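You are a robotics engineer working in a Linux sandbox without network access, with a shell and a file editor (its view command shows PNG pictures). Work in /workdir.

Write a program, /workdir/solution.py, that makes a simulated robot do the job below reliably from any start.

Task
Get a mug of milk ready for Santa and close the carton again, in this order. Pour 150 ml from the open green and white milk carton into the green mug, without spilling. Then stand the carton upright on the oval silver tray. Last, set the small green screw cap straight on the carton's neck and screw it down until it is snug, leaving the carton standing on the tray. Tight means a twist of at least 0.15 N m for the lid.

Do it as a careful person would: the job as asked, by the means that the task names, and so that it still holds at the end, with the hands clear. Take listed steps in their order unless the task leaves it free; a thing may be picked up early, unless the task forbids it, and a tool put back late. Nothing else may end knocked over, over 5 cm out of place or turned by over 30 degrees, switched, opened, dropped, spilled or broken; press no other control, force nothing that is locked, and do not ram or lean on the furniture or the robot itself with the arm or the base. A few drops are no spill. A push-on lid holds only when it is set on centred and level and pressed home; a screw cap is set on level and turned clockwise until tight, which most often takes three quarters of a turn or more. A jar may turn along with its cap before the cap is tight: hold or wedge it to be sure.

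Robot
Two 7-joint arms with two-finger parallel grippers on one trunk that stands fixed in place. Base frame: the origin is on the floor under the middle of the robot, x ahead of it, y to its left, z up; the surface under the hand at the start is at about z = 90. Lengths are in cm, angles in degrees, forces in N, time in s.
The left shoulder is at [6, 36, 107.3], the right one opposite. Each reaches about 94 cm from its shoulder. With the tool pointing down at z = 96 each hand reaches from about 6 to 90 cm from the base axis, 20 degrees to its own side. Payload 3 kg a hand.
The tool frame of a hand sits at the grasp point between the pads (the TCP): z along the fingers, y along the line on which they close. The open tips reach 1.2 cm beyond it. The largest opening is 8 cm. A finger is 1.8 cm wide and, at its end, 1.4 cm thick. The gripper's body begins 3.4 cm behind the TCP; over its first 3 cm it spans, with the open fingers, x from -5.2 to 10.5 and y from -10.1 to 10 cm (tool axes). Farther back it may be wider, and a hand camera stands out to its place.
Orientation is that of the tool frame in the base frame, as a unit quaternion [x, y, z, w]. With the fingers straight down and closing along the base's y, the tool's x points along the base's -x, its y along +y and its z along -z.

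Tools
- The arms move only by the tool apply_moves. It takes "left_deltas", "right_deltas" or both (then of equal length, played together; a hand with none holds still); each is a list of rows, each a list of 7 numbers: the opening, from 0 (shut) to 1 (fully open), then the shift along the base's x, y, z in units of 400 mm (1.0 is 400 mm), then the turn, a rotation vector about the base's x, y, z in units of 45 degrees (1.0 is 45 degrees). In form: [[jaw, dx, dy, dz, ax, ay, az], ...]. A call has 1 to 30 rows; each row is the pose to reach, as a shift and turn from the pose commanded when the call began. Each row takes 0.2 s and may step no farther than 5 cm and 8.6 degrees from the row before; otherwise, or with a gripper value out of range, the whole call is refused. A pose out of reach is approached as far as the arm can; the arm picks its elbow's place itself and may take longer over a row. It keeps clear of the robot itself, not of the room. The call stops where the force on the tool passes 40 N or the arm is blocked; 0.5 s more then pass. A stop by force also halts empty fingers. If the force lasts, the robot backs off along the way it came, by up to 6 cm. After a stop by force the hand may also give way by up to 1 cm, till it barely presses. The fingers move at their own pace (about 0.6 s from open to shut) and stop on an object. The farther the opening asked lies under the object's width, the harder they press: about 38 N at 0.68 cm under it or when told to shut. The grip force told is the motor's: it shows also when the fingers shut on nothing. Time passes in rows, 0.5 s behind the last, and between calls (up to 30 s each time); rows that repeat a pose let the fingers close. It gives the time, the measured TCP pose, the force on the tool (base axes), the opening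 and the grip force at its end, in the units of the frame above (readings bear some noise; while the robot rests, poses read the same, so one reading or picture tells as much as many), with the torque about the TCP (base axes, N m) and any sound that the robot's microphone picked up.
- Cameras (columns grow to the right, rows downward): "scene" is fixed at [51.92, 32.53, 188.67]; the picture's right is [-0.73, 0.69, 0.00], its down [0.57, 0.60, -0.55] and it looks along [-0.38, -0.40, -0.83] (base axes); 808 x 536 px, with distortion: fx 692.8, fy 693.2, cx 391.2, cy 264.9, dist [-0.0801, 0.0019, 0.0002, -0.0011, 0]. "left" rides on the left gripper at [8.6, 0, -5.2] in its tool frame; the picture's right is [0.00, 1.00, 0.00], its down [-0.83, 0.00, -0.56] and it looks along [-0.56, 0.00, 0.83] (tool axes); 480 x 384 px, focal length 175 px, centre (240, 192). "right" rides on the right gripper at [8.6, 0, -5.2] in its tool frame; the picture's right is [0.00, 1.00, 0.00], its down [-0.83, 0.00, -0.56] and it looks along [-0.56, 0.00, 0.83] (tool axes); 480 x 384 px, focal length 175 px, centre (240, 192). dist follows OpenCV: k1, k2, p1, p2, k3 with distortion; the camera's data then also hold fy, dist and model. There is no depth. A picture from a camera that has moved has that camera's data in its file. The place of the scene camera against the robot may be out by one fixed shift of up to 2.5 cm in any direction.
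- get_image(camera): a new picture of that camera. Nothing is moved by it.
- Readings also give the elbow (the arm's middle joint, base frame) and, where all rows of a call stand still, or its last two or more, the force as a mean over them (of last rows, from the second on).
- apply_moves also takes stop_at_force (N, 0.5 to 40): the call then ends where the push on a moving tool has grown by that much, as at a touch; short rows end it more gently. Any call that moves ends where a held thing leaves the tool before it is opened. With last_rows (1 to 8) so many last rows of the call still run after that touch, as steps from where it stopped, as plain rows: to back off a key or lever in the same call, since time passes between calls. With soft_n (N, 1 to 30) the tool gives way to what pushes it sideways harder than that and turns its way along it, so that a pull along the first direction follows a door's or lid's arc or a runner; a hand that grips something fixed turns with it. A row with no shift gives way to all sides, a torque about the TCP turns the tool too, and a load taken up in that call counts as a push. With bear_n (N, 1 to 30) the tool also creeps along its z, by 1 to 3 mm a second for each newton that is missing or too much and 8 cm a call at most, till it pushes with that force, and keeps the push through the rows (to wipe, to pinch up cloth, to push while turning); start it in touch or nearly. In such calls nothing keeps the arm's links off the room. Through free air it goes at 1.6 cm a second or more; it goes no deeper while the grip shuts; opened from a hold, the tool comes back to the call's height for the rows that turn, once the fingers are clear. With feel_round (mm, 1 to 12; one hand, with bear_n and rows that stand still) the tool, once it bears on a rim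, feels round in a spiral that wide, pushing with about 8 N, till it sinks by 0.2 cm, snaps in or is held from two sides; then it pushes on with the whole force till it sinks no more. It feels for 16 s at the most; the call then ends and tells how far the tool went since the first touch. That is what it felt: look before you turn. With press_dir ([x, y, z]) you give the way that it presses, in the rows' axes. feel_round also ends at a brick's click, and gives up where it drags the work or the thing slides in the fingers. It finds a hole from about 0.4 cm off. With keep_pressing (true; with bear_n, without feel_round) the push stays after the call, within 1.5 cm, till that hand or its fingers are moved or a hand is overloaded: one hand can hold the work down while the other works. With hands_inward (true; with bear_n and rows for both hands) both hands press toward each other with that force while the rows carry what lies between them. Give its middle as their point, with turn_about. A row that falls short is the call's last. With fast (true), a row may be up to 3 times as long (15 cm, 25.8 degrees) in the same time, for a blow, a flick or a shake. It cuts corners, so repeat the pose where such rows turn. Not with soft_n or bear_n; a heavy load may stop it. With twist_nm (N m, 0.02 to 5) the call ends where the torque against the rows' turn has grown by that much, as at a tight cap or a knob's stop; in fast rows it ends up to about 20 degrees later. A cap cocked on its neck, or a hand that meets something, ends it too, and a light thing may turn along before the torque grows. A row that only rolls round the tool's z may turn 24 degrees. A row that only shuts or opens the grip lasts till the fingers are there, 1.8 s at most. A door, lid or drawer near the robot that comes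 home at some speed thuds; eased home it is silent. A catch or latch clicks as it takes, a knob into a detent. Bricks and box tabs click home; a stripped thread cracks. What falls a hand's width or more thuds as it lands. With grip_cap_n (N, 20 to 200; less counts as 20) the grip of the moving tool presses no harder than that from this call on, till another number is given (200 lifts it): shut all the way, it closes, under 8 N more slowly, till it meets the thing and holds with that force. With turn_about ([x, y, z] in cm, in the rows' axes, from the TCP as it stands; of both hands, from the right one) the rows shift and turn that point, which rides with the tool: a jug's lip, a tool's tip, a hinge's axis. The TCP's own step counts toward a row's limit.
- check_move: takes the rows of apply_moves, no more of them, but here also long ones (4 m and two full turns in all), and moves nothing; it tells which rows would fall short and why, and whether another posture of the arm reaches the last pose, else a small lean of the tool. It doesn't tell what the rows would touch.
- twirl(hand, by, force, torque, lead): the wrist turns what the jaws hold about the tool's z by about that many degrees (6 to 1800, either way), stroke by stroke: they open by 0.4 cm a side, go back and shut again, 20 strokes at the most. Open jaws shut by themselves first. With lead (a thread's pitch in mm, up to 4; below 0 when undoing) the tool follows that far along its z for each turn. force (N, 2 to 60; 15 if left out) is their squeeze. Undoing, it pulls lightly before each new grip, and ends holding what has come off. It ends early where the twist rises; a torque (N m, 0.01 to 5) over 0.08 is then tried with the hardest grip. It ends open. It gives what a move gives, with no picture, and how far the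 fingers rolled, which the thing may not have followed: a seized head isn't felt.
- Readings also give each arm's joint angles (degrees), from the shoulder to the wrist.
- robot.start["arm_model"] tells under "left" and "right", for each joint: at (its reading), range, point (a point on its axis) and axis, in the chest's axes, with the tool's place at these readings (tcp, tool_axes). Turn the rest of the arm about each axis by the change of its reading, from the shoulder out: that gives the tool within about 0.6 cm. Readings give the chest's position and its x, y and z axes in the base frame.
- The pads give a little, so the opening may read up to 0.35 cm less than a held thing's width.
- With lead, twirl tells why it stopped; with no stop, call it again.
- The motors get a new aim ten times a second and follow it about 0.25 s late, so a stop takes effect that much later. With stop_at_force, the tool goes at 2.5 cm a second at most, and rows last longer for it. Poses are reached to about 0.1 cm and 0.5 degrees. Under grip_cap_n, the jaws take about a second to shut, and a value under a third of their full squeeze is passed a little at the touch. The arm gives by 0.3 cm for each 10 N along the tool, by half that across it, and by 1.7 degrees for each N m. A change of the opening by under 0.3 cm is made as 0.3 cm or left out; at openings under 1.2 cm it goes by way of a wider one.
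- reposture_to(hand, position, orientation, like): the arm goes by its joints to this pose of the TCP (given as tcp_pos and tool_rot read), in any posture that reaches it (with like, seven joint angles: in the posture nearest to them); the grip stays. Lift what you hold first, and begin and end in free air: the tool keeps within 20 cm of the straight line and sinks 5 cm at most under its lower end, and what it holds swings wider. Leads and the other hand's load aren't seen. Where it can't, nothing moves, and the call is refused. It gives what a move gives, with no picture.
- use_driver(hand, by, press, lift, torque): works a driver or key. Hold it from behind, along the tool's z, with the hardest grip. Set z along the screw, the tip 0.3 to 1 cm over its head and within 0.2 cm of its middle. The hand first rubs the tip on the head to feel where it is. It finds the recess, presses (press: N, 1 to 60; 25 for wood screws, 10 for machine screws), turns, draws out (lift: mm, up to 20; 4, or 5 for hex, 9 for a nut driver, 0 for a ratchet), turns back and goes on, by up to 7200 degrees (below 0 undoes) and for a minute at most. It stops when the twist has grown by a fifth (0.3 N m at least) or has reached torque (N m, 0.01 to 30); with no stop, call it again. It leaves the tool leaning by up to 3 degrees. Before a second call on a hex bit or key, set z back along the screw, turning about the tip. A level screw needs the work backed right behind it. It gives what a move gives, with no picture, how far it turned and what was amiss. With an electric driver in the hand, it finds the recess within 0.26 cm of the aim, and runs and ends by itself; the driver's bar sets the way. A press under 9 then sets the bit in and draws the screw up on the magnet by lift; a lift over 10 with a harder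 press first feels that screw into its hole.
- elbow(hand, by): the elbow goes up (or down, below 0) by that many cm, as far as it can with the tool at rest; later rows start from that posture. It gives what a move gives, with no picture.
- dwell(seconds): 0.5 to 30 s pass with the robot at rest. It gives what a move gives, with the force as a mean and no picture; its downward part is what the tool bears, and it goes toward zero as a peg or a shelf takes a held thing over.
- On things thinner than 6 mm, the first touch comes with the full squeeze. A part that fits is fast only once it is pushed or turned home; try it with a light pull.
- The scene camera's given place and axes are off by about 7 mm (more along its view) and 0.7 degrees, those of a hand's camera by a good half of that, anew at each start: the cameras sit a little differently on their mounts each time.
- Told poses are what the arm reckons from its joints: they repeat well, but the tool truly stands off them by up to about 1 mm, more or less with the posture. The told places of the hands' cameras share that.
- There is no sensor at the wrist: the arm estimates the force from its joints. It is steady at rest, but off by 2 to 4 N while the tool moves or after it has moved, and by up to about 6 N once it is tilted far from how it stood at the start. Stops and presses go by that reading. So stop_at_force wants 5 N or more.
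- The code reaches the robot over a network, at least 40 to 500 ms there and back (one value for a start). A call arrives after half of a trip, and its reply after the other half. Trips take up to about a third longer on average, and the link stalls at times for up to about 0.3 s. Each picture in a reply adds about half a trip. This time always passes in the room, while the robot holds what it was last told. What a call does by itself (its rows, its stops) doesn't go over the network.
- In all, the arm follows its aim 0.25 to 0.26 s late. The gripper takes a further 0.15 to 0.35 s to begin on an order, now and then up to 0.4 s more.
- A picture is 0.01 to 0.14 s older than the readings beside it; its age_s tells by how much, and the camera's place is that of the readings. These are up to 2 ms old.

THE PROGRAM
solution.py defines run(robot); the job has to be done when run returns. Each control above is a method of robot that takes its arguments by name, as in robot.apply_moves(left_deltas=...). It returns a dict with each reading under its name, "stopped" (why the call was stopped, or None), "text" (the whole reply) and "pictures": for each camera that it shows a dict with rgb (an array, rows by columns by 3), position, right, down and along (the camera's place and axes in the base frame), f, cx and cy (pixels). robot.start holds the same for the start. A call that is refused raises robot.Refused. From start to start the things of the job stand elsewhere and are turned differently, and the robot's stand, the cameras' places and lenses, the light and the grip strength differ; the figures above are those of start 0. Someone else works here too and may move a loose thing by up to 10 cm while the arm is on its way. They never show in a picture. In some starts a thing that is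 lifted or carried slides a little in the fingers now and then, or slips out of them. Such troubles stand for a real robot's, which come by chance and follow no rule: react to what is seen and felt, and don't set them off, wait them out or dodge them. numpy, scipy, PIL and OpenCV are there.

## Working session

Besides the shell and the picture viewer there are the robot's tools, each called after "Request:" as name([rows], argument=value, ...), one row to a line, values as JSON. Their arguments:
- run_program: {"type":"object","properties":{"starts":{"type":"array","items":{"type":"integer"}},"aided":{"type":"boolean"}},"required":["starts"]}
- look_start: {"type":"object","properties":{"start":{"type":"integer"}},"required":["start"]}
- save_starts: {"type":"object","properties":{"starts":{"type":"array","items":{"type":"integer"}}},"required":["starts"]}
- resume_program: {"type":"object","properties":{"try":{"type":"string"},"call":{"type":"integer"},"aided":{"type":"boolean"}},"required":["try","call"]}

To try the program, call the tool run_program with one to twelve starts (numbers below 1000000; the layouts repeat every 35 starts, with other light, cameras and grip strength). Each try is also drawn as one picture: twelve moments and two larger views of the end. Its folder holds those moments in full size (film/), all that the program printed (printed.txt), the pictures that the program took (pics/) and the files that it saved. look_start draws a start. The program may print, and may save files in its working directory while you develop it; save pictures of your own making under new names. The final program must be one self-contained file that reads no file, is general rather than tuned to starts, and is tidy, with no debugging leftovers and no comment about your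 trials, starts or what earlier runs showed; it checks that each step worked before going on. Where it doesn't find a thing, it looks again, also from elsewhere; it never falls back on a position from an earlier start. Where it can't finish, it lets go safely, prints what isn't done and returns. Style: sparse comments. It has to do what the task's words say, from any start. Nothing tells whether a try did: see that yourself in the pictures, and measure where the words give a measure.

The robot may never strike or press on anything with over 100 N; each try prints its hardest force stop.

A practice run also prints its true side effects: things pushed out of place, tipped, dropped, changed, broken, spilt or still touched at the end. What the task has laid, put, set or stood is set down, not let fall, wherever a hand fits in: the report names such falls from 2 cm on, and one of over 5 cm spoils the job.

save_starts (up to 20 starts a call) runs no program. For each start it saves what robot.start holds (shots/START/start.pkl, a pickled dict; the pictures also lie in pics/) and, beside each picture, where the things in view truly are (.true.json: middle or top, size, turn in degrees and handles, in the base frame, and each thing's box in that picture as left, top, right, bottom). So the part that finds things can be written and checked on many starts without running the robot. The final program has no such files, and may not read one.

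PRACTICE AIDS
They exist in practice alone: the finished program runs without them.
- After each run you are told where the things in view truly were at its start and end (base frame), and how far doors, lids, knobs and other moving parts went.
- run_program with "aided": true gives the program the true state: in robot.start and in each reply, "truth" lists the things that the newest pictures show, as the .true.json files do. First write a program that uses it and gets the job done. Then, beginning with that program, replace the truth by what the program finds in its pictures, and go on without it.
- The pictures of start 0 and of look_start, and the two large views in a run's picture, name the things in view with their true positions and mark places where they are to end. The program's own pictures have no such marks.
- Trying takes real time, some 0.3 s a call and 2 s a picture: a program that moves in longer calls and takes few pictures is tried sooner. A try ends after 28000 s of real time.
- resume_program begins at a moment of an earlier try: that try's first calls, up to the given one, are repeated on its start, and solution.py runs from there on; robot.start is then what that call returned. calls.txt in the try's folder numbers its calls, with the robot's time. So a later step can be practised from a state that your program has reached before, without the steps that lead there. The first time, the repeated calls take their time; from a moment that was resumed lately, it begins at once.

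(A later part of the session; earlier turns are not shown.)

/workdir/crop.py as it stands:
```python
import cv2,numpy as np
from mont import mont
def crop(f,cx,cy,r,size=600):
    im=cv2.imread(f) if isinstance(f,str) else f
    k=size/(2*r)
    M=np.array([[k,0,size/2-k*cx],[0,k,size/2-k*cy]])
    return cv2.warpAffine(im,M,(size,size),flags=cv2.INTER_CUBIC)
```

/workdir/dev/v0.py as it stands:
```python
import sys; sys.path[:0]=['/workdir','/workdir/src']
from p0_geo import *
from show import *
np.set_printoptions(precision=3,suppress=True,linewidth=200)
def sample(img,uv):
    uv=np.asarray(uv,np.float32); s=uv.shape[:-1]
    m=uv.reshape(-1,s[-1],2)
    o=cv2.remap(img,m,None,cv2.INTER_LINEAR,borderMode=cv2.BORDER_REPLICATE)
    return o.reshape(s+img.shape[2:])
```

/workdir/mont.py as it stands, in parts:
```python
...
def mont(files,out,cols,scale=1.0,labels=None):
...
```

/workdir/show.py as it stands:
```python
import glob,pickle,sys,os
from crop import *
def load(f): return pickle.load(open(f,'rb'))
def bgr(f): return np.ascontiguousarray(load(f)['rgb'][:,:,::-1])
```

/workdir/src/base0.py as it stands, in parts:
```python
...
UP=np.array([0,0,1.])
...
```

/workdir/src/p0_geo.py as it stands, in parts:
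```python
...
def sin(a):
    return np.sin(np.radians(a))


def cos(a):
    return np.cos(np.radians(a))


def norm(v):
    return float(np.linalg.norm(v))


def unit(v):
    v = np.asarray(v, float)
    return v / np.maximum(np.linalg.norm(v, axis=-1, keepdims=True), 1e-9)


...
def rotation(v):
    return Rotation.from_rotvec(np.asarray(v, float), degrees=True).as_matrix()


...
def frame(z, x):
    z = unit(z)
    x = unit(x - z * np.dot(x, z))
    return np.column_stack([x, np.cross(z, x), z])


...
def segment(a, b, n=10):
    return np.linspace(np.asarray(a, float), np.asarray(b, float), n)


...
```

```bash
cd /workdir; cat > dev/fsfm.py <<'E'
from v0 import *
from scipy.optimize import least_squares
from scipy.sparse import lil_matrix
CAM=np.array([8.6,0,-5.2]); a=34.25
AX=np.array([[0,1,0],[-cos(a),0,-sin(a)],[-sin(a),0,cos(a)]]).T; F=174.7; C=np.array([239.5,191.5])
def proj(P,m):
    q=(P-CAM-m[:3])@(rotation(m[3:])@AX); return C+F*q[...,:2]/q[...,2:]
def back(uv,m,x):
    d=rotation(m[3:])@AX@np.r_[(uv-C)/F,1]; o=CAM+m[:3]; return o+d*(x-o[0])/d[0]
Z=lambda X,Y:np.array([65+X/6,225+Y/6])
IM=[(n,c,load(f'shots/{n}/start.pkl')['pictures'][c]['rgb']) for n in range(35) for c in('left','right')]
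im0=[i for i in IM if i[:2]==(28,'right')][0][2]
px=dict(A=(490,131,.87),B=(544,131,.87),C=(648,133,.87),D=(403,287,.87),E=(470,285,.87),F=(582,286,.87),G=(625,391,-.87),H=(538,393,-.87),I=(485,290,.87),J=(385,290,.9),K=(120,497,1.05),L=(378,584,-1.03),M=(245,500,1.03),N=(0,685,1.05))
# first camera: make F at y=-4, z=-.6, C at z=1.2
def r0(m):
    m=np.r_[m,0,0,0]
    return np.r_[proj(np.array([.87,-4,-.6]),m)-Z(582,286),proj(np.array([.87,-4,1.2]),m)-Z(655,133),proj(np.array([-.87,-4,-.6]),m)-Z(625,391)]
s=least_squares(r0,np.zeros(3)); print(s.x,s.fun); m0=np.r_[s.x,0,0,0]
V={k:back(Z(X,Y),m0,x) for k,(X,Y,x) in px.items()}
for k,v in V.items(): print(k,v)
E
python dev/fsfm.py
```

```text
[ 1.391  0.222 -0.791] [ 0.586  0.903 -1.25  -0.595  0.546 -0.427]
A [ 0.87  -5.656  1.18 ]
B [ 0.87  -5.086  1.18 ]
C [ 0.87  -3.98   1.154]
D [ 0.87  -5.692 -0.557]
E [ 0.87  -5.085 -0.538]
F [ 0.87  -4.051 -0.548]
G [-0.87  -4.025 -0.625]
H [-0.87  -4.892 -0.645]
I [ 0.87  -4.926 -0.586]
J [ 0.9   -5.822 -0.604]
K [ 1.05  -6.881 -2.363]
L [-1.03  -5.73  -2.214]
M [ 1.03  -5.924 -2.375]
N [ 1.05  -6.858 -3.505]
```

```bash
cd /workdir; cat > dev/t.py <<'E'
from v0 import *
im=load(f'shots/28/start.pkl')['pictures']['right']['rgb'][:,:,::-1]
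im=np.clip(255*(im/255.)**.7,0,255).astype(np.uint8)
mont([crop(im,130,290,65,780),crop(im,350,290,65,780)],'v/a.png',2)
E
python dev/t.py
```

```text
(no output)
```

View /workdir/v/a.png

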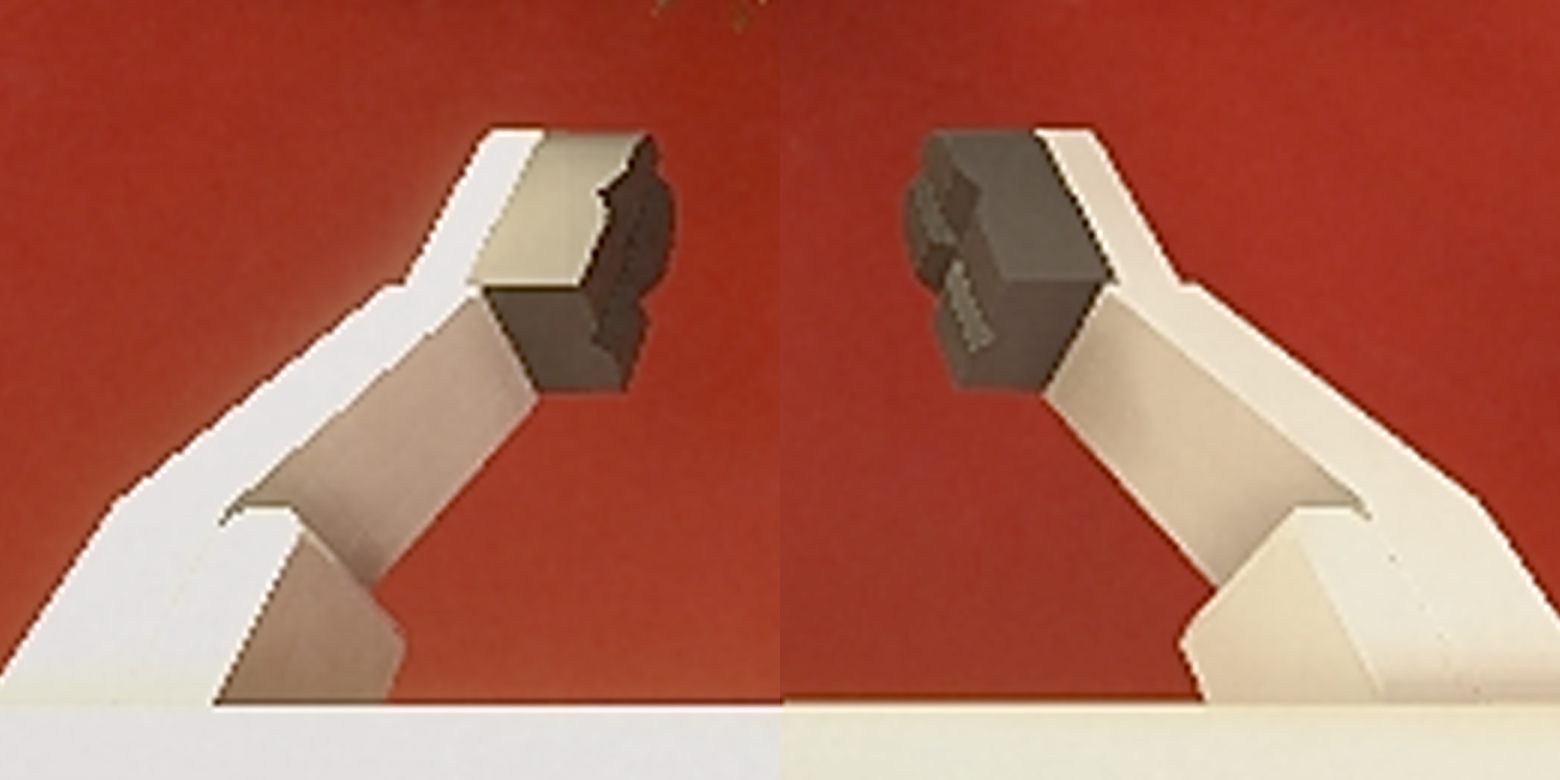

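```bash
cd /workdir; cat > dev/fsfm.py <<'E'
from v0 import *
from scipy.optimize import least_squares
from scipy.sparse import lil_matrix
CAM=np.array([8.6,0,-5.2]); a=34.25
AX=np.array([[0,1,0],[-cos(a),0,-sin(a)],[-sin(a),0,cos(a)]]).T; F=174.7; C=np.array([239.5,191.5])
def proj(P,m):
    q=(P-CAM-m[:3])@(rotation(m[3:])@AX); return C+F*q[...,:2]/q[...,2:]
def back(uv,m,x):
    d=rotation(m[3:])@AX@np.r_[(uv-C)/F,1]; o=CAM+m[:3]; return o+d*(x-o[0])/d[0]
Z=lambda X,Y:np.array([65+X/6-.0,225+Y/6-.0])
IM=[(n,c,cv2.GaussianBlur(load(f'shots/{n}/start.pkl')['pictures'][c]['rgb'].astype(np.float32),(0,0),.7)) for n in range(35) for c in('left','right')]
px=dict(A=(490,131,.87),B=(544,131,.87),C=(648,133,.87),D=(403,287,.87),E=(470,285,.87),F=(582,286,.87),G=(625,391,-.87),H=(538,393,-.87),I=(485,290,.87),J=(385,290,.9),K=(120,497,1.03),L=(378,584,-1.03),M=(245,500,1.03))
def r0(m):
    m=np.r_[m,0,0,0]
    return np.r_[proj(np.array([.87,-4,-.7]),m)-Z(582,286),proj(np.array([.87,4,-.7]),m)-Z(1320+223,281),proj(np.array([-.87,4,-.7]),m)-Z(1320+178,391),proj(np.array([-.87,-4,-.7]),m)-Z(625,391)]
s=least_squares(r0,np.zeros(3)); print(s.x,s.fun); m0=np.r_[s.x,0,0,0]
V={k:back(Z(X,Y),m0,x) for k,(X,Y,x) in px.items()}
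V['P']=back(np.array([60,342.6]),m0,2.9); V['Q']=V['P']*[1,0,1]+[0,-.5,0]; V['P'][1]=-5.0
for k,v in V.items(): print(k,v)
names=list(V); V0=np.array([V[k] for k in names])
LINES=['AC','AD','BE','IH','HG','JK','HL','IM','PQ']; NS=[8,8,8,6,5,10,8,8,8]
def pts(Vv):
    P=[];T=[];L=[]
    for s in (1,-1):
        for j,(l,n) in enumerate(zip(LINES,NS)):
            a,b=Vv[names.index(l[0])]*[1,s,1],Vv[names.index(l[1])]*[1,s,1]
            t=np.linspace(.15,.85,n)[:,None]; P.append(a+(b-a)*t); T.append(np.tile(unit(b-a),(n,1))); L+=[j]*n
    return np.vstack(P),np.vstack(T),np.array(L)
def normals(P,T,m):
    uv=proj(P,m); t=unit(proj(P+.05*T,m)-uv); return uv,t,t[:,::-1]*[1,-1]
def coarse(img,P,T):
    gx=cv2.Sobel(img,-1,1,0)/8; gy=cv2.Sobel(img,-1,0,1)/8
    xx=(gx*gx).sum(2);xy=(gx*gy).sum(2);yy=(gy*gy).sum(2)
    J=cv2.GaussianBlur(np.dstack([xx,xy,yy]),(0,0),1)
    _,_,n=normals(P,T,np.zeros(6))
    g=np.stack(np.meshgrid(np.arange(-1.2,1.21,.08),np.arange(-1.2,1.21,.08),np.arange(-1.5,1.51,.15)),-1).reshape(-1,3)@AX.T
    q=(P[None]-CAM-g[:,None])@AX; uv=C+F*q[...,:2]/q[...,2:]
    j=sample(J,uv); e=j[...,0]*n[:,0]**2+2*j[...,1]*n[:,0]*n[:,1]+j[...,2]*n[:,1]**2
    sc=np.minimum(np.sqrt(np.maximum(2*e-j[...,0]-j[...,2],0)),15).mean(1)
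    return np.r_[g[sc.argmax()],0,0,0],sc.max()
def find(img,uv,t,n,r):
    o=np.arange(-r-1,r+1.01,.5)
    pr=np.mean([sample(img,uv[:,None]+n[:,None]*o[None,:,None]+k*t[:,None]) for k in(-1,0,1)],0)
    e=np.linalg.norm(pr[:,2:]-pr[:,:-2],axis=2); o=o[1:-1]
    i=e[:,1:-1].argmax(1)+1; k=np.arange(len(i)); a,b,c=e[k,i-1],e[k,i],e[k,i+1]
    ok=(b>=a)&(b>=c)&(b>5)
    return o[i]+.25*(a-c)/np.minimum(a-2*b+c,-1e-6),ok
P,T,L=pts(V0)
Ms=[coarse(im,P[::2],T[::2]) for _,_,im in IM]; print(np.array([s for _,s in Ms])); Ms=np.array([m for m,_ in Ms])
Vv=V0.copy()
SP=np.array([.4,.4,.4,.4,.4,.4])
for it,r in enumerate((4,3,2,2)):
    P,T,L=pts(Vv); obs=[]
    for (n,c,im),m in zip(IM,Ms):
        uv,t,nn=normals(P,T,m); d,ok=find(im,uv,t,nn,r); obs.append((uv+nn*np.where(ok,d,0)[:,None],nn,ok))
    SV=np.tile([.03,.3,.5],(len(V0),1)); SV[-2:]=[1,.01,1]
    def res(x):
        Vv=x[:V0.size].reshape(-1,3); M=x[V0.size:].reshape(-1,6); P,_,_=pts(Vv); R=[]
        for (q,nn,ok),m in zip(obs,M): R.append(np.r_[((proj(P,m)-q)*nn).sum(1)*ok/.6,m/SP])
        g=lambda k:Vv[names.index(k)]
        return np.r_[np.concatenate(R),((Vv-V0)/SV).ravel(),(g('P')-g('Q'))[[0,2]]/.001,(g('A')-g('C'))[[0,2]]/.003,(g('H')-g('G'))[[0,2]]/.003]
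    N=len(P)+6; S=lil_matrix((N*len(IM)+V0.size+6,V0.size+6*len(IM)),dtype=int); S[:,:V0.size]=1
    for i in range(len(IM)): S[i*N:(i+1)*N,V0.size+6*i:V0.size+6*i+6]=1
    s=least_squares(res,np.r_[Vv.ravel(),Ms.ravel()],jac_sparsity=S,loss='soft_l1',max_nfev=25,x_scale='jac')
    Vv=s.x[:V0.size].reshape(-1,3); Ms=s.x[V0.size:].reshape(-1,6)
    R=s.fun[:N*len(IM)].reshape(len(IM),N)[:,:-6]*.6; OK=np.array([o[2] for o in obs])
    print(it,'rms',np.sqrt((R**2).sum()/OK.sum()),'ok',OK.mean(),'per line',np.array([np.median(np.abs(R[:,L==j][OK[:,L==j]])) for j in range(len(LINES))]))
for k,v in zip(names,Vv): print(k,v)
print(Ms.mean(0),Ms.std(0)); print(Ms[::2].mean(0),Ms[1::2].mean(0)); print(np.c_[Ms,OK.mean(1),np.sqrt((R**2).sum(1)/OK.sum(1))][:70])
pickle.dump((names,Vv,Ms),open('dev/finger.pkl','wb'))
E
time python dev/fsfm.py
```

```text
[ 0.479 -0.131 -0.419] [-0.325 -0.367  0.419  0.467 -0.499 -0.056  0.394 -0.056]
A [ 0.87  -5.421  0.835]
B [ 0.87  -4.908  0.835]
C [ 0.87  -3.913  0.812]
D [ 0.87  -5.453 -0.728]
E [ 0.87  -4.907 -0.711]
F [ 0.87  -3.977 -0.719]
G [-0.87  -4.021 -0.703]
H [-0.87  -4.816 -0.721]
I [ 0.87  -4.764 -0.754]
J [ 0.9   -5.568 -0.772]
K [ 1.03  -6.525 -2.352]
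L [-1.03  -5.59  -2.154]
M [ 1.03  -5.651 -2.37 ]
P [ 2.9   -5.    -3.975]
Q [ 2.9   -0.5   -3.975]
[14.677 14.702 14.581 14.486 15.    14.896 14.7   14.967 14.926 14.707 14.741 14.773 14.881 14.669 14.842 13.578 14.89  14.907 14.863 13.552 14.671 14.752 14.739 14.334 14.941 14.175 14.856 14.654
 14.885 14.966 14.899 14.695 14.98  13.288 14.375 14.219 14.783 14.646 14.169 14.489 14.845 13.408 14.431 14.41  14.735 14.128 14.632 14.474 14.982 14.875 14.306 14.706 14.577 14.42  14.616 14.037
 14.807 14.899 14.613 14.634 14.699 13.532 14.794 14.907 14.755 14.752 14.862 14.696 14.656 14.543]
0 rms 0.4177933525296081 ok 0.9874741200828158 per line [0.214 0.129 0.127 0.172 0.215 0.097 0.146 0.117 0.178]
1 rms 0.5395010178836727 ok 0.8247412008281574 per line [0.441 0.312 0.164 0.118 0.54  0.091 0.099 0.113 0.131]
2 rms 0.4066216169286155 ok 0.7446169772256729 per line [0.213 0.859 0.411 0.152 1.152 0.084 0.147 0.148 0.106]
3 rms 0.4711642534465082 ok 0.8266045548654244 per line [0.393 0.25  0.141 0.144 0.225 0.087 0.151 0.144 0.111]
A [ 0.87  -5.322  0.881]
B [ 0.869 -4.838 -0.758]
C [ 0.869 -3.92   0.88 ]
D [ 0.861 -5.383 -0.884]
E [ 0.879 -4.894 -1.227]
F [ 0.87  -3.977 -0.719]
G [-0.851 -5.22  -0.614]
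H [-0.851 -4.678 -0.626]
I [ 0.895 -4.691 -0.647]
J [ 0.901 -5.541 -0.754]
K [ 1.033 -6.45  -2.321]
L [-1.035 -5.673 -2.341]
M [ 1.026 -5.855 -2.644]
P [ 1.428 -5.    -3.416]
Q [ 1.428 -0.5   -3.416]
[-0.051  0.007 -0.001  0.003 -0.017 -0.014] [0.305 0.233 0.406 0.236 0.226 0.18 ]
[-0.099 -0.02   0.022  0.046 -0.057 -0.001] [-0.004  0.034 -0.024 -0.039  0.023 -0.027]
[[-0.169 -0.226 -0.213 -0.037 -0.136 -0.207  0.841  0.461]
 [ 0.31   0.509 -0.132 -0.084 -0.008 -0.206  0.819  0.434]
 [-0.282  0.156 -0.47  -0.663 -0.018 -0.021  0.848  0.486]
 [-0.295  0.073 -0.137 -0.546  0.117  0.075  0.819  0.478]
 [-0.434 -0.027  0.372 -0.119  0.11  -0.052  0.833  0.457]
 [ 0.215  0.298  0.287  0.321 -0.243  0.078  0.797  0.256]
 [-0.055 -0.089 -0.086  0.051 -0.013  0.156  0.826  0.461]
 [-0.094  0.169  0.306  0.139  0.025  0.172  0.826  0.482]
 [-0.299 -0.041  0.294 -0.296 -0.471  0.207  0.833  0.531]
 [-0.167  0.043 -0.176 -0.225  0.087 -0.106  0.826  0.43 ]
 [-0.524 -0.137  0.679  0.206  0.083 -0.022  0.819  0.446]
 [-0.133  0.082 -0.346 -0.101 -0.091 -0.221  0.833  0.469]
 [ 0.005  0.078  0.252 -0.059 -0.217 -0.113  0.833  0.504]
 [ 0.058 -0.052 -0.286 -0.12  -0.223  0.073  0.826  0.439]
 [-0.343 -0.036  0.043 -0.037 -0.227  0.093  0.826  0.432]
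 [-0.404  0.007  0.63  -0.013  0.081 -0.066  0.833  0.442]
 [ 0.153  0.009  0.183  0.079  0.405 -0.16   0.819  0.352]
 [ 0.093  0.021 -0.002  0.073 -0.149 -0.039  0.819  0.431]
 [-0.313  0.13   0.285  0.186  0.285 -0.156  0.833  0.49 ]
 [-0.106 -0.175  0.732  0.4    0.391 -0.054  0.761  0.418]
 [ 0.404 -0.352 -0.604 -0.271  0.107  0.337  0.833  0.753]
 [-0.121 -0.111  0.324  0.023  0.153  0.012  0.819  0.34 ]
 [-0.143 -0.001 -0.475  0.114  0.114 -0.104  0.833  0.476]
 [-0.661  0.373 -0.015  0.203 -0.311 -0.172  0.87   0.54 ]
 [-0.1    0.188  0.587 -0.135 -0.718  0.071  0.833  0.518]
 [ 0.289  0.17   0.027 -0.148  0.053  0.058  0.899  0.863]
 [ 0.094  0.628 -0.124 -0.12  -0.052  0.059  0.833  0.516]
 [ 0.093  0.291 -0.094  0.438  0.061 -0.242  0.826  0.426]
 [-0.383 -0.354 -0.186  0.235  0.246  0.411  0.819  0.424]
 [ 0.264 -0.31   0.118 -0.18   0.124 -0.092  0.819  0.341]
 [-0.307 -0.551  0.367  0.094  0.098 -0.293  0.826  0.501]
 [-0.082  0.32   0.243 -0.446  0.232  0.115  0.819  0.414]
 [-0.049  0.344 -0.067 -0.155  0.224 -0.578  0.812  0.355]
 [-0.412 -0.     0.941  0.087  0.249 -0.173  0.696  0.374]
 [ 0.342  0.161 -0.448  0.256  0.054 -0.144  0.812  0.438]
 [-0.249  0.299 -0.019  0.147  0.299 -0.172  0.819  0.466]
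 [-0.145  0.07   0.28   0.439  0.407 -0.087  0.833  0.418]
 [ 0.013 -0.284 -0.371 -0.388 -0.009  0.056  0.87   0.606]
 [-0.205 -0.043 -0.116  0.338 -0.549 -0.4    0.812  0.479]
 [-0.197 -0.21  -0.086 -0.199 -0.056 -0.122  0.826  0.458]
 [-0.243 -0.168  0.065  0.388  0.167  0.047  0.841  0.462]
 [-0.911 -0.115  0.663 -0.091  0.022  0.241  0.804  0.469]
 [ 0.551  0.34  -0.594 -0.001 -0.042  0.11   0.819  0.402]
 [-0.209 -0.029  0.156 -0.011 -0.194 -0.215  0.826  0.464]
 [-0.35   0.336  0.679 -0.217 -0.133 -0.196  0.819  0.439]
 [ 0.157 -0.09  -0.636 -0.016  0.232  0.     0.862  0.548]
 [ 0.142 -0.044 -0.204  0.387 -0.134 -0.017  0.841  0.494]
 [ 0.151 -0.153 -0.545 -0.214  0.083  0.049  0.855  0.582]
 [-0.042  0.118  0.474  0.035  0.065  0.112  0.841  0.539]
 [ 0.771  0.085 -0.463  0.22  -0.187 -0.187  0.833  0.402]
 [-0.258  0.03  -0.431 -0.404 -0.205  0.074  0.826  0.506]
 [-0.     0.154  0.456  0.317  0.137 -0.007  0.848  0.49 ]
 [-0.359  0.101  0.774  0.116 -0.118 -0.183  0.841  0.501]
 [ 0.248 -0.15  -0.052  0.127  0.019  0.045  0.812  0.435]
 [ 0.603 -0.403 -0.538  0.012 -0.403  0.273  0.833  0.393]
 [ 0.131  0.14  -0.835 -0.355 -0.061  0.028  0.804  0.408]
 [-0.169  0.093  0.028  0.158  0.239 -0.263  0.833  0.531]
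 [ 0.288 -0.093 -0.218 -0.029  0.096  0.186  0.826  0.426]
 [-0.342 -0.16  -0.071  0.335 -0.285 -0.002  0.826  0.417]
 [ 0.424  0.068 -0.712 -0.218 -0.004 -0.13   0.826  0.417]
 [-0.103 -0.376 -0.016  0.259 -0.538  0.426  0.833  0.424]
 [-0.306 -0.098  0.73  -0.124 -0.162  0.156  0.862  0.515]
 [-0.231 -0.04  -0.081  0.25   0.314  0.22   0.819  0.424]
 [-0.298 -0.278 -0.002 -0.122 -0.016 -0.084  0.826  0.437]
 [-0.216  0.155 -0.314 -0.097 -0.175  0.337  0.819  0.476]
 [ 0.193 -0.42  -0.338 -0.002 -0.014  0.025  0.833  0.435]
 [ 0.031 -0.24   0.128  0.118 -0.364  0.125  0.826  0.439]
 [ 0.419  0.29  -0.501 -0.185  0.138 -0.055  0.804  0.434]
 [ 0.285 -0.365  0.304  0.171 -0.097 -0.077  0.826  0.373]
 [ 0.381  0.368 -0.502 -0.052 -0.055  0.042  0.819  0.466]]
real	0m31.096s
user	0m39.212s
sys	0m1.461s
```

```bash
cd /workdir; python - <<'E'
s=open('dev/fsfm.py').read()
s=s.replace("""names=list(V); V0=np.array([V[k] for k in names])
LINES=['AC','AD','BE','IH','HG','JK','HL','IM','PQ']; NS=[8,8,8,6,5,10,8,8,8]""","""V['P']=np.array([1.43,-5,-3.416]); V['Q']=np.array([1.43,-.5,-3.416])
LINES=['AC','AD','BE','IH','HG','JK','HL','IM','PQ']; NS=[8,8,8,6,5,10,8,8,8]
V0=np.array([V[k] for l in LINES for k in l]); names=[k for l in LINES for k in l]; T0=np.repeat(unit(V0[1::2]-V0[::2]),2,0)""")
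s=s.replace("a,b=Vv[names.index(l[0])]*[1,s,1],Vv[names.index(l[1])]*[1,s,1]","a,b=Vv[2*j]*[1,s,1],Vv[2*j+1]*[1,s,1]")
s=s.replace("""(g('P')-g('Q'))[[0,2]]/.001,(g('A')-g('C'))[[0,2]]/.003,(g('H')-g('G'))[[0,2]]/.003]""","""(Vv[16]-Vv[17])[[0,2]]/.001,(Vv[0]-Vv[1])[[0,2]]/.003,(Vv[8]-Vv[9])[[0,2]]/.003,((Vv-V0)*T0).sum(1)/.002]""")
s=s.replace("V0.size+6,V0.size+6*len(IM))","V0.size+6+len(V0),V0.size+6*len(IM))").replace("np.tile([.03,.3,.5]","np.tile([.01,.3,.5]").replace("print(np.c_[Ms,OK.mean(1),np.sqrt((R**2).sum(1)/OK.sum(1))][:70])","print(OK.mean(1),np.sqrt((R**2).sum(1)/OK.sum(1)))").replace("max_nfev=25","max_nfev=60")
open('dev/fsfm.py','w').write(s)
E
time python dev/fsfm.py | tail -42
```

```text
F [ 0.87  -3.977 -0.719]
G [-0.87  -4.021 -0.703]
H [-0.87  -4.816 -0.721]
I [ 0.87  -4.764 -0.754]
J [ 0.9   -5.568 -0.772]
K [ 1.03  -6.525 -2.352]
L [-1.03  -5.59  -2.154]
M [ 1.03  -5.651 -2.37 ]
P [ 2.9   -5.    -3.975]
Q [ 2.9   -0.5   -3.975]
[14.083 14.325 14.17  13.701 14.337 14.043 14.438 14.324 13.314 14.306 13.854 14.369 13.855 14.13  13.682 13.187 14.212 13.782 14.111 13.205 14.164 14.065 14.593 14.071 13.845 13.404 14.071 13.95
 14.368 14.5   13.975 13.976 14.532 13.253 14.104 13.497 13.801 14.107 13.027 13.884 14.28  12.586 14.07  12.977 14.04  13.745 13.957 13.971 14.428 14.437 14.072 14.025 13.437 13.703 13.936 14.285
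 14.112 14.11  13.806 14.35  13.484 13.425 14.159 14.306 13.962 14.139 13.476 14.595 13.443 14.181]
0 rms 0.29484335523701505 ok 0.9918219461697723 per line [0.232 0.118 0.127 0.077 0.129 0.094 0.106 0.12  0.12 ]
1 rms 0.22076701758378345 ok 0.9962732919254659 per line [0.222 0.11  0.122 0.073 0.107 0.092 0.105 0.119 0.107]
2 rms 0.20811887774704324 ok 0.9961697722567288 per line [0.227 0.112 0.117 0.07  0.102 0.091 0.1   0.117 0.102]
3 rms 0.20813501827594855 ok 0.9960662525879918 per line [0.227 0.113 0.116 0.073 0.103 0.092 0.101 0.116 0.103]
A [ 0.861 -5.418  0.983]
C [ 0.857 -3.911  0.936]
A [ 0.87  -5.384  0.835]
D [ 0.87  -5.395 -0.729]
B [ 0.872 -4.861  0.835]
E [ 0.872 -4.881 -0.71 ]
I [ 0.87  -4.703 -0.632]
H [-0.871 -4.711 -0.623]
H [-0.866 -4.819 -0.556]
G [-0.864 -4.024 -0.547]
J [ 0.901 -5.608 -0.747]
K [ 1.031 -6.539 -2.343]
H [-0.871 -4.778 -0.741]
L [-1.031 -5.624 -2.135]
I [ 0.871 -4.821 -0.723]
M [ 1.03  -5.724 -2.33 ]
P [ 1.409 -5.    -3.404]
Q [ 1.409 -0.5   -3.404]
[ 0.017  0.006 -0.013  0.001 -0.    -0.023] [0.306 0.235 0.416 0.227 0.236 0.21 ]
[-0.031 -0.026  0.007  0.046 -0.02  -0.031] [ 0.066  0.038 -0.034 -0.043  0.02  -0.015]
[1.    1.    1.    1.    1.    1.    1.    1.    1.    1.    1.    1.    1.    1.    1.    1.    1.    1.    1.    0.942 1.    1.    1.    0.993 1.    1.    1.    1.    1.    1.    1.    1.    1.
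 0.884 0.993 1.    1.    1.    1.    1.    1.    0.964 1.    0.986 1.    0.993 1.    0.993 1.    1.    1.    1.    1.    0.993 1.    1.    1.    1.    1.    1.    1.    0.986 1.    1.    1.    1.
 1.    1.    1.    1.   ] [0.161 0.17  0.225 0.176 0.187 0.175 0.236 0.173 0.246 0.185 0.209 0.228 0.161 0.186 0.162 0.159 0.153 0.223 0.155 0.212 0.245 0.279 0.161 0.176 0.155 0.487 0.152 0.133 0.184 0.206 0.201 0.158 0.149
 0.159 0.217 0.159 0.176 0.227 0.274 0.167 0.148 0.285 0.284 0.251 0.199 0.262 0.148 0.223 0.193 0.126 0.253 0.215 0.239 0.325 0.138 0.251 0.169 0.21  0.162 0.203 0.19  0.268 0.158 0.169 0.28  0.143
 0.159 0.236 0.146 0.143]
real	0m50.881s
user	1m6.030s
sys	0m1.495s
```

```bash
cd /workdir; cat > src/p1_view.py <<'E'

# ---------------------------------------------------------------- pictures

GREEN = np.array([-0.8, 0.9, -0.1])
LIGHT = np.array([0.4, 0.7, 0.6])
ANY = np.zeros(3)

CAMERA_PLACE = np.array([8.6, 0.0, -5.2])
CAMERA_AXES = np.array([[0, 1, 0], [-cos(34.25), 0, -sin(34.25)], [-sin(34.25), 0, cos(34.25)]]).T

# Straight edges of one fully open finger and of the hand's body, in the tool frame.
FINGER_EDGES = np.array([
    [[0.86, 5.20, 0.975], [0.86, 4.15, 0.945]],
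    [[0.87, 5.386, 0.60], [0.87, 5.393, -0.50]],
    [[0.87, 4.864, 0.60], [0.87, 4.878, -0.48]],
    [[0.60, 4.704, -0.63], [-0.60, 4.710, -0.624]],
    [[-0.865, 4.70, -0.555], [-0.865, 4.14, -0.548]],
    [[0.92, 5.748, -0.986], [1.011, 6.399, -2.104]],
    [[-0.895, 4.905, -0.95], [-1.007, 5.497, -1.926]],
    [[0.895, 4.956, -0.964], [1.006, 5.589, -2.089]],
    [[1.409, 4.30, -3.404], [1.409, 1.20, -3.404]]])
FINGER_PARTS = (((1.0, 0.0), (1.6, 0.0), (1.6, -0.9), (1.0, -0.9)),)


def sample(image, uv):
    uv = np.asarray(uv, np.float32)
    out = cv2.remap(image, uv.reshape(-1, uv.shape[-2], 2), None, cv2.INTER_LINEAR,
                    borderMode=cv2.BORDER_REPLICATE)
    return out.reshape(uv.shape[:-1] + image.shape[2:])


class View:
    """A hand camera's picture, placed by the pose of the tool and the camera's mount on it."""

    def __init__(self, picture, place, axes, mount, opening=None):
        self.picture = picture
        self.image = cv2.GaussianBlur(picture["rgb"].astype(np.float32), (0, 0), 0.7)
        self.origin = place + axes @ (CAMERA_PLACE + mount[:3])
        self.axes = axes @ rotation(mount[3:]) @ CAMERA_AXES
        self.focal = picture["f"]
        self.centre = np.array([picture["cx"], picture["cy"]]) - 0.5
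        self.clear = np.zeros(self.image.shape[:2], np.uint8)
        self.clear[2:-2, 2:-2] = 1
        if opening is not None:
            self.hide_hand(place, axes, opening / 2)

    def hide_hand(self, place, axes, half):
        def hide(points):
            uv = self.project(place + np.array(points) @ axes.T)
            cv2.fillConvexPoly(self.clear, cv2.convexHull(np.round(uv).astype(np.int32)), 0)

        for side in (-1, 1):
            for outline in ([(-0.1, 1.15), (1.55, 1.15), (1.7, -0.8), (-0.1, -0.8)],
                            [(0.6, -0.6), (1.75, -0.6), (2.7, -2.3), (2.7, -3.6), (1.0, -3.6)]):
                hide([(x, side * (half + y), z) for y, z in outline for x in (-1.05, 1.05)])
        hide([(x, y, -3.3) for x in (1.45, -3.0) for y in (-12, 12)])

    def project(self, points):
        q = (points - self.origin) @ self.axes
        return self.centre + self.focal * q[..., :2] / np.maximum(q[..., 2:], 0.1)

    def shows(self, points):
        return self.shows_pixel(self.project(points))

    def shows_pixel(self, uv):
        u, v = np.moveaxis(np.round(uv).astype(int), -1, 0)
        rows, columns = self.clear.shape
        return self.clear[np.clip(v, 0, rows - 1), np.clip(u, 0, columns - 1)] > 0

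    def colours(self, points):
        return sample(self.image, self.project(points))

    def plan(self, z, low, high, scale):
        """The picture laid out on the level plane at z: its colours, what shows, and the points."""
        x, y = np.meshgrid(np.arange(low[0], high[0], 1 / scale), np.arange(low[1], high[1], 1 / scale))
        points = np.dstack([x, y, np.full_like(x, z)])
        return self.colours(points), self.shows(points), points


def greenness(rgb):
    r, g, b = np.moveaxis(rgb, -1, 0)
    return np.clip(((g - np.maximum(r, b)) / (g + 12) + 0.02) / 0.16, 0, 1).astype(np.float32)


def spread_over(values, shown, kernel):
    """Mean of the values under the kernel, and the share of the kernel that shows."""
    shown = shown.astype(np.float32)
    share = cv2.filter2D(shown, -1, kernel, borderType=cv2.BORDER_CONSTANT)
    total = cv2.filter2D(values.astype(np.float32) * shown, -1, kernel, borderType=cv2.BORDER_CONSTANT)
    return total / np.maximum(share, 0.02), share


def peaks(score, least, apart, most):
    tops = (score >= ndimage.maximum_filter(score, 2 * apart + 1)) & (score > least)
    return sorted(zip(*np.nonzero(tops)), key=lambda k: -score[k])[:most]


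def trace_edges(view, curves, reach):
    """Seek each curve's edge along its normals. A curve is (points, a point inside, tint inside)."""
    uv, along, out, tint = [], [], [], []
    for points, inside, colour in curves:
        p = view.project(points)
        t = unit(np.gradient(p, axis=0))
        n = t[:, ::-1] * [1, -1]
        n *= np.where(((p - view.project(inside)) * n).sum(1) < 0, -1, 1)[:, None]
        uv.append(p), along.append(t), out.append(n), tint.append(np.tile(colour, (len(p), 1)))
    uv, along, out, tint = (np.concatenate(a) for a in (uv, along, out, tint))
    steps = np.arange(-reach - 1, reach + 1.01, 0.5)
    line = uv[:, None] + out[:, None] * steps[:, None]
    profile = sum(sample(view.image, line + k * along[:, None]) for k in (-1, 0, 1)) / 3
    drop, steps = profile[:, :-2] - profile[:, 2:], steps[1:-1]
    edge = np.where(tint.any(1)[:, None], (drop * tint[:, None]).sum(2), np.linalg.norm(drop, axis=2))
    crest = (edge[:, 1:-1] >= edge[:, :-2]) & (edge[:, 1:-1] >= edge[:, 2:])
    merit = crest * np.sqrt(np.maximum(edge[:, 1:-1], 0)) * np.exp(-0.5 * (steps[1:-1] / reach) ** 2)
    k, i = np.arange(len(uv)), merit.argmax(1) + 1
    a, b, c = edge[k, i - 1], edge[k, i], edge[k, i + 1]
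    shift = steps[i] + np.clip(0.25 * (a - c) / np.minimum(a - 2 * b + c, -1e-6), -0.25, 0.25)
    shown = view.shows_pixel(uv + 2 * out) & view.shows_pixel(uv - 2 * out)
    strength = np.clip((b - 2.5) / 5, 0, 1) * crest[k, i - 1] * shown
    return uv + out * shift[:, None], out, strength, shown


def fit_edges(views, model, guess, spread, reaches=(5, 3, 2, 1.5)):
    """Fit the curves of model(x, view) to the edges in the views.

    Returns x, the share of the shown points that lie on an edge, and the share that shows.
    """
    guess, spread = np.array(guess, float), np.array(spread, float)
    x = guess.copy()
    for reach in reaches:
        traced = [trace_edges(view, model(x, view), reach) for view in views]
        found, out, strength, shown = (np.concatenate(a) for a in zip(*traced))

        def miss(y):
            uv = [view.project(np.concatenate([c[0] for c in model(y, view)])) for view in views]
            return ((np.concatenate(uv) - found) * out).sum(1)

        r = miss(x)
        slope = np.column_stack([(miss(x + d) - r) * 1e3 for d in np.diag(spread * 1e-3)])
        step = np.zeros(len(x))
        for width in (reach, reach / 2, reach / 3, reach / 3):
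            w = strength / (1 + ((r + slope @ step) / width) ** 2) ** 2
            step = -np.linalg.solve(slope.T @ (slope * w[:, None]) + np.eye(len(x)),
                                    slope.T @ (w * r) + (x - guess) / spread)
        x = x + step * spread
    good = (np.abs(miss(x)) < 1.0) & (strength > 0.3)
    return x, good.sum() / max(shown.sum(), 1), shown.mean()


def find_mount(pictures):
    """How a camera truly sits on its hand, from the edges of the open fingers in its pictures."""
    lines = [segment(a * side, b * side, 7) for side in ([1, 1, 1], [1, -1, 1]) for a, b in FINGER_EDGES]
    views = [View(p, np.zeros(3), np.eye(3), np.zeros(6)) for p in pictures]

    def model(x, view):
        R = rotation(x[3:])
        return [((line - CAMERA_PLACE - x[:3]) @ R + CAMERA_PLACE, UP, ANY) for line in lines]

    across, along = np.arange(-1.2, 1.21, 0.08), np.arange(-1.8, 1.81, 0.15)
    shifts = np.stack(np.meshgrid(across, across, along), -1).reshape(-1, 3) @ CAMERA_AXES.T
    score = np.zeros(len(shifts))
    slopes = [[cv2.Sobel(v.image, -1, *d) / 8 for d in ((1, 0), (0, 1))] for v in views]
    for line in lines:
        t = unit(np.diff(views[0].project(line[[0, -1]]), axis=0))[0]
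        edge = np.mean([np.minimum(np.linalg.norm(gx * t[1] - gy * t[0], axis=2), 15)
                        - 0.5 * np.minimum(np.linalg.norm(gx * t[0] + gy * t[1], axis=2), 15)
                        for gx, gy in slopes], 0).astype(np.float32)
        score += sample(edge, views[0].project(line[::2, None] - shifts)).sum(0)
    guess = np.r_[shifts[score.argmax()], 0, 0, 0]
    mount, support, _ = fit_edges(views, model, guess, [0.4] * 3 + [0.12] * 3, (4, 3, 2, 1.5))
    return mount, support

E
sed -i '/^FINGER_PARTS/d' src/p1_view.py
cat > dev/lib.py <<'E'
import sys,glob,os,pickle; sys.path[:0]=['/workdir']
src=''.join(open(f).read() for f in sorted(glob.glob('/workdir/src/p[0-9]_*.py')))
exec(compile(src,'sol','exec'))
from show import load,crop,mont
np.set_printoptions(precision=3,suppress=True,linewidth=200)
def pose_of(S,h): return np.array(S[h+'_tcp_pos'],float),Rotation.from_quat(S[h+'_tool_rot']).as_matrix()
def view_of(f,mount,h=None):
    P=load(f); h=h or ('left' if 'left' in os.path.basename(f) else 'right'); S=P['state']
    v=View(P,*pose_of(S,h),mount,S[h+'_gripper_width']); v.state=S; return v
_M={}
def start_mount(n,h):
    if (n,h) not in _M: _M[n,h]=find_mount([load(f'/workdir/shots/{n}/start.pkl')['pictures'][h]])[0]
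    return _M[n,h]
def draw(v,curves,k=3,box=None,gamma=.8,size=None):
    uv=np.concatenate([v.project(c[0] if isinstance(c,tuple) else c) for c in curves]) if len(curves) else np.zeros((0,2))
    if box is None:
        c=(uv.min(0)+uv.max(0))/2; r=np.ptp(uv,axis=0).max()*.65+4
    else: c=np.array(box[:2],float); r=box[2]
    size=size or 600; k=size/2/r
    im=crop(np.clip(255*(v.picture['rgb'][:,:,::-1]/255.)**gamma,0,255).astype(np.uint8),c[0],c[1],r,size)
    for p in uv: cv2.circle(im,tuple(np.round(((p-c)*k+size/2)*8).astype(int).clip(-10**5,10**5)),12,(255,255,0),-1,cv2.LINE_AA,3)
    return im
E
cat > dev/t.py <<'E'
from lib import *
import time
_,_,Ms=load('dev/finger.pkl'); i=0; E=[]
for n in range(35):
    D=load(f'shots/{n}/start.pkl')
    for h in ('left','right'):
        t=time.time(); m,s=find_mount([D['pictures'][h]]); E.append(np.r_[m-Ms[i],s]); i+=1
print(time.time()-t); E=np.array(E); print(E.mean(0),E.std(0),np.abs(E).max(0),E[:,6].min())
for run,h in (('004_start10','left'),('004_start10','right'),('009_start13','left'),('009_start13','right')):
    for f in sorted(glob.glob(f'runs/{run}/im_*{h}.pkl')):
        P=load(f)
        if P['state'][h+'_gripper_width']>7.9: print(f,*find_mount([P]))
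    print(start_mount(int(run[-2:]),h))
E
python dev/t.py
```

```text
0.46937084197998047
[-0.001  0.004  0.001  0.004  0.     0.018  0.994] [0.018 0.041 0.028 0.124 0.215 0.178 0.018] [0.049 0.127 0.067 0.423 0.565 0.553 1.   ] 0.8650793650793651
runs/004_start10/im_001_left.pkl [ 0.49  -0.399 -0.612 -0.166  0.009  0.087] 1.0
runs/004_start10/im_002_left.pkl [ 0.494 -0.393 -0.627 -0.143  0.021  0.08 ] 0.9603174603174603
runs/004_start10/im_003_left.pkl [ 0.5   -0.391 -0.625 -0.145  0.015  0.076] 0.9444444444444444
runs/004_start10/im_004_left.pkl [ 0.49  -0.396 -0.609 -0.167  0.002  0.087] 0.9761904761904762
runs/004_start10/im_005_left.pkl [ 0.483 -0.398 -0.613 -0.152 -0.003  0.095] 1.0
runs/004_start10/im_006_left.pkl [ 0.486 -0.4   -0.613 -0.144  0.001  0.089] 0.9682539682539683
runs/004_start10/im_007_left.pkl [ 0.496 -0.394 -0.613 -0.159  0.001  0.082] 0.9365079365079365
runs/004_start10/im_008_left.pkl [ 0.503 -0.393 -0.61  -0.124  0.007  0.068] 0.9365079365079365
runs/004_start10/im_009_left.pkl [ 0.491 -0.399 -0.608 -0.187  0.007  0.093] 1.0
[ 0.491 -0.399 -0.608 -0.177  0.008  0.089]
runs/004_start10/im_010_right.pkl [-0.044 -0.114  0.335 -0.008  0.011  0.   ] 1.0
runs/004_start10/im_011_right.pkl [-0.036 -0.12   0.334  0.012  0.007 -0.002] 1.0
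runs/004_start10/im_012_right.pkl [-0.041 -0.117  0.343  0.002  0.014  0.006] 0.9841269841269841
[-0.037 -0.115  0.336 -0.001 -0.001  0.004]
runs/009_start13/im_001_left.pkl [ 0.162  0.63  -0.145 -0.074 -0.003  0.037] 0.9444444444444444
runs/009_start13/im_004_left.pkl [ 0.189  0.62  -0.148 -0.032 -0.003  0.011] 0.5
runs/009_start13/im_005_left.pkl [ 0.194  0.631 -0.151 -0.061 -0.022  0.031] 0.9920634920634921
runs/009_start13/im_013_left.pkl [ 0.193  0.634 -0.151 -0.066 -0.024  0.038] 0.9841269841269841
[ 0.16   0.634 -0.138 -0.079 -0.006  0.044]
runs/009_start13/im_006_right.pkl [ 0.161  0.305 -0.1    0.204 -0.004 -0.091] 0.9365079365079365
[ 0.168  0.307 -0.097  0.248  0.001 -0.125]
```

```bash
cd /workdir; sed -i 's/\[0.4\] \* 3 + \[0.12\] \* 3/[1.0] * 3 + [0.6] * 3/' src/p1_view.py; cat > dev/t.py <<'E'
from lib import *
fs=sorted(glob.glob('runs/004_start10/im_*left.pkl'))
m,s=find_mount([load(f) for f in fs]); print(m,s)
V=[view_of(f,m) for f in fs]
def rim(x,v): c=np.r_[x[:2],0]; return [(c+arc(x[3],x[2]),c+x[2]*UP,LIGHT)]
def floor(x,v):
    c=np.r_[x[:2],0]; return [(c+arc(x[3],x[2],*ang[id(v)],36),c+x[2]*UP,-LIGHT)]
ang={id(V[4]):(0,360),id(V[5]):(0,360),id(V[6]):(-120,120),id(V[7]):(-60,60),id(V[8]):(0,360)}
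for v in V: print('single',*fit_edges([v],rim,[31.2,24,99.5,3.8],[3,3,.001,3]))
x,s,_=fit_edges(V[4:9],rim,[31.2,24,99.5,3.8],[3,3,3,3]); print('rim',x,s)
y,s,_=fit_edges(V[4:8],floor,[31.2,24,90.6,3.3],[3,3,3,3],(4,3,2,2,1.5)); print('floor',y,s)
for v in V[4:8]: print('single floor',*fit_edges([v],floor,y,[.001,.001,3,3]))
mont([draw(v,rim(x,v)+floor(y,v)) for v in V[4:8]],'v/a.png',2)
E
python dev/t.py
```

```text
[ 0.478 -0.347 -0.647 -0.253  0.229  0.362] 0.9797178130511464
single [31.633 24.443 99.5    3.696] 0.25 1.0
single [31.33  24.649 99.5    3.466] 0.3333333333333333 1.0
single [30.96  23.875 99.5    3.738] 0.20833333333333334 1.0
single [30.897 24.107 99.5    3.42 ] 0.3125 1.0
single [31.475 24.344 99.5    3.497] 0.1875 1.0
single [30.981 23.784 99.5    3.891] 0.0625 1.0
single [31.343 24.115 99.5    3.821] 0.08333333333333333 1.0
single [31.299 24.098 99.5    3.728] 0.14583333333333334 1.0
single [31.183 23.881 99.5    3.482] 0.20512820512820512 0.8125
rim [31.273 24.114 99.535  3.737] 0.11304347826086956
floor [30.784 23.725 90.924  3.419] 0.3333333333333333
single floor [30.784 23.725 90.877  3.006] 0.3055555555555556 1.0
single floor [30.784 23.725 90.893  3.416] 0.25 1.0
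single floor [30.784 23.725 91.272  3.416] 0.3333333333333333 1.0
single floor [30.784 23.725 89.604  4.034] 0.7777777777777778 1.0
```

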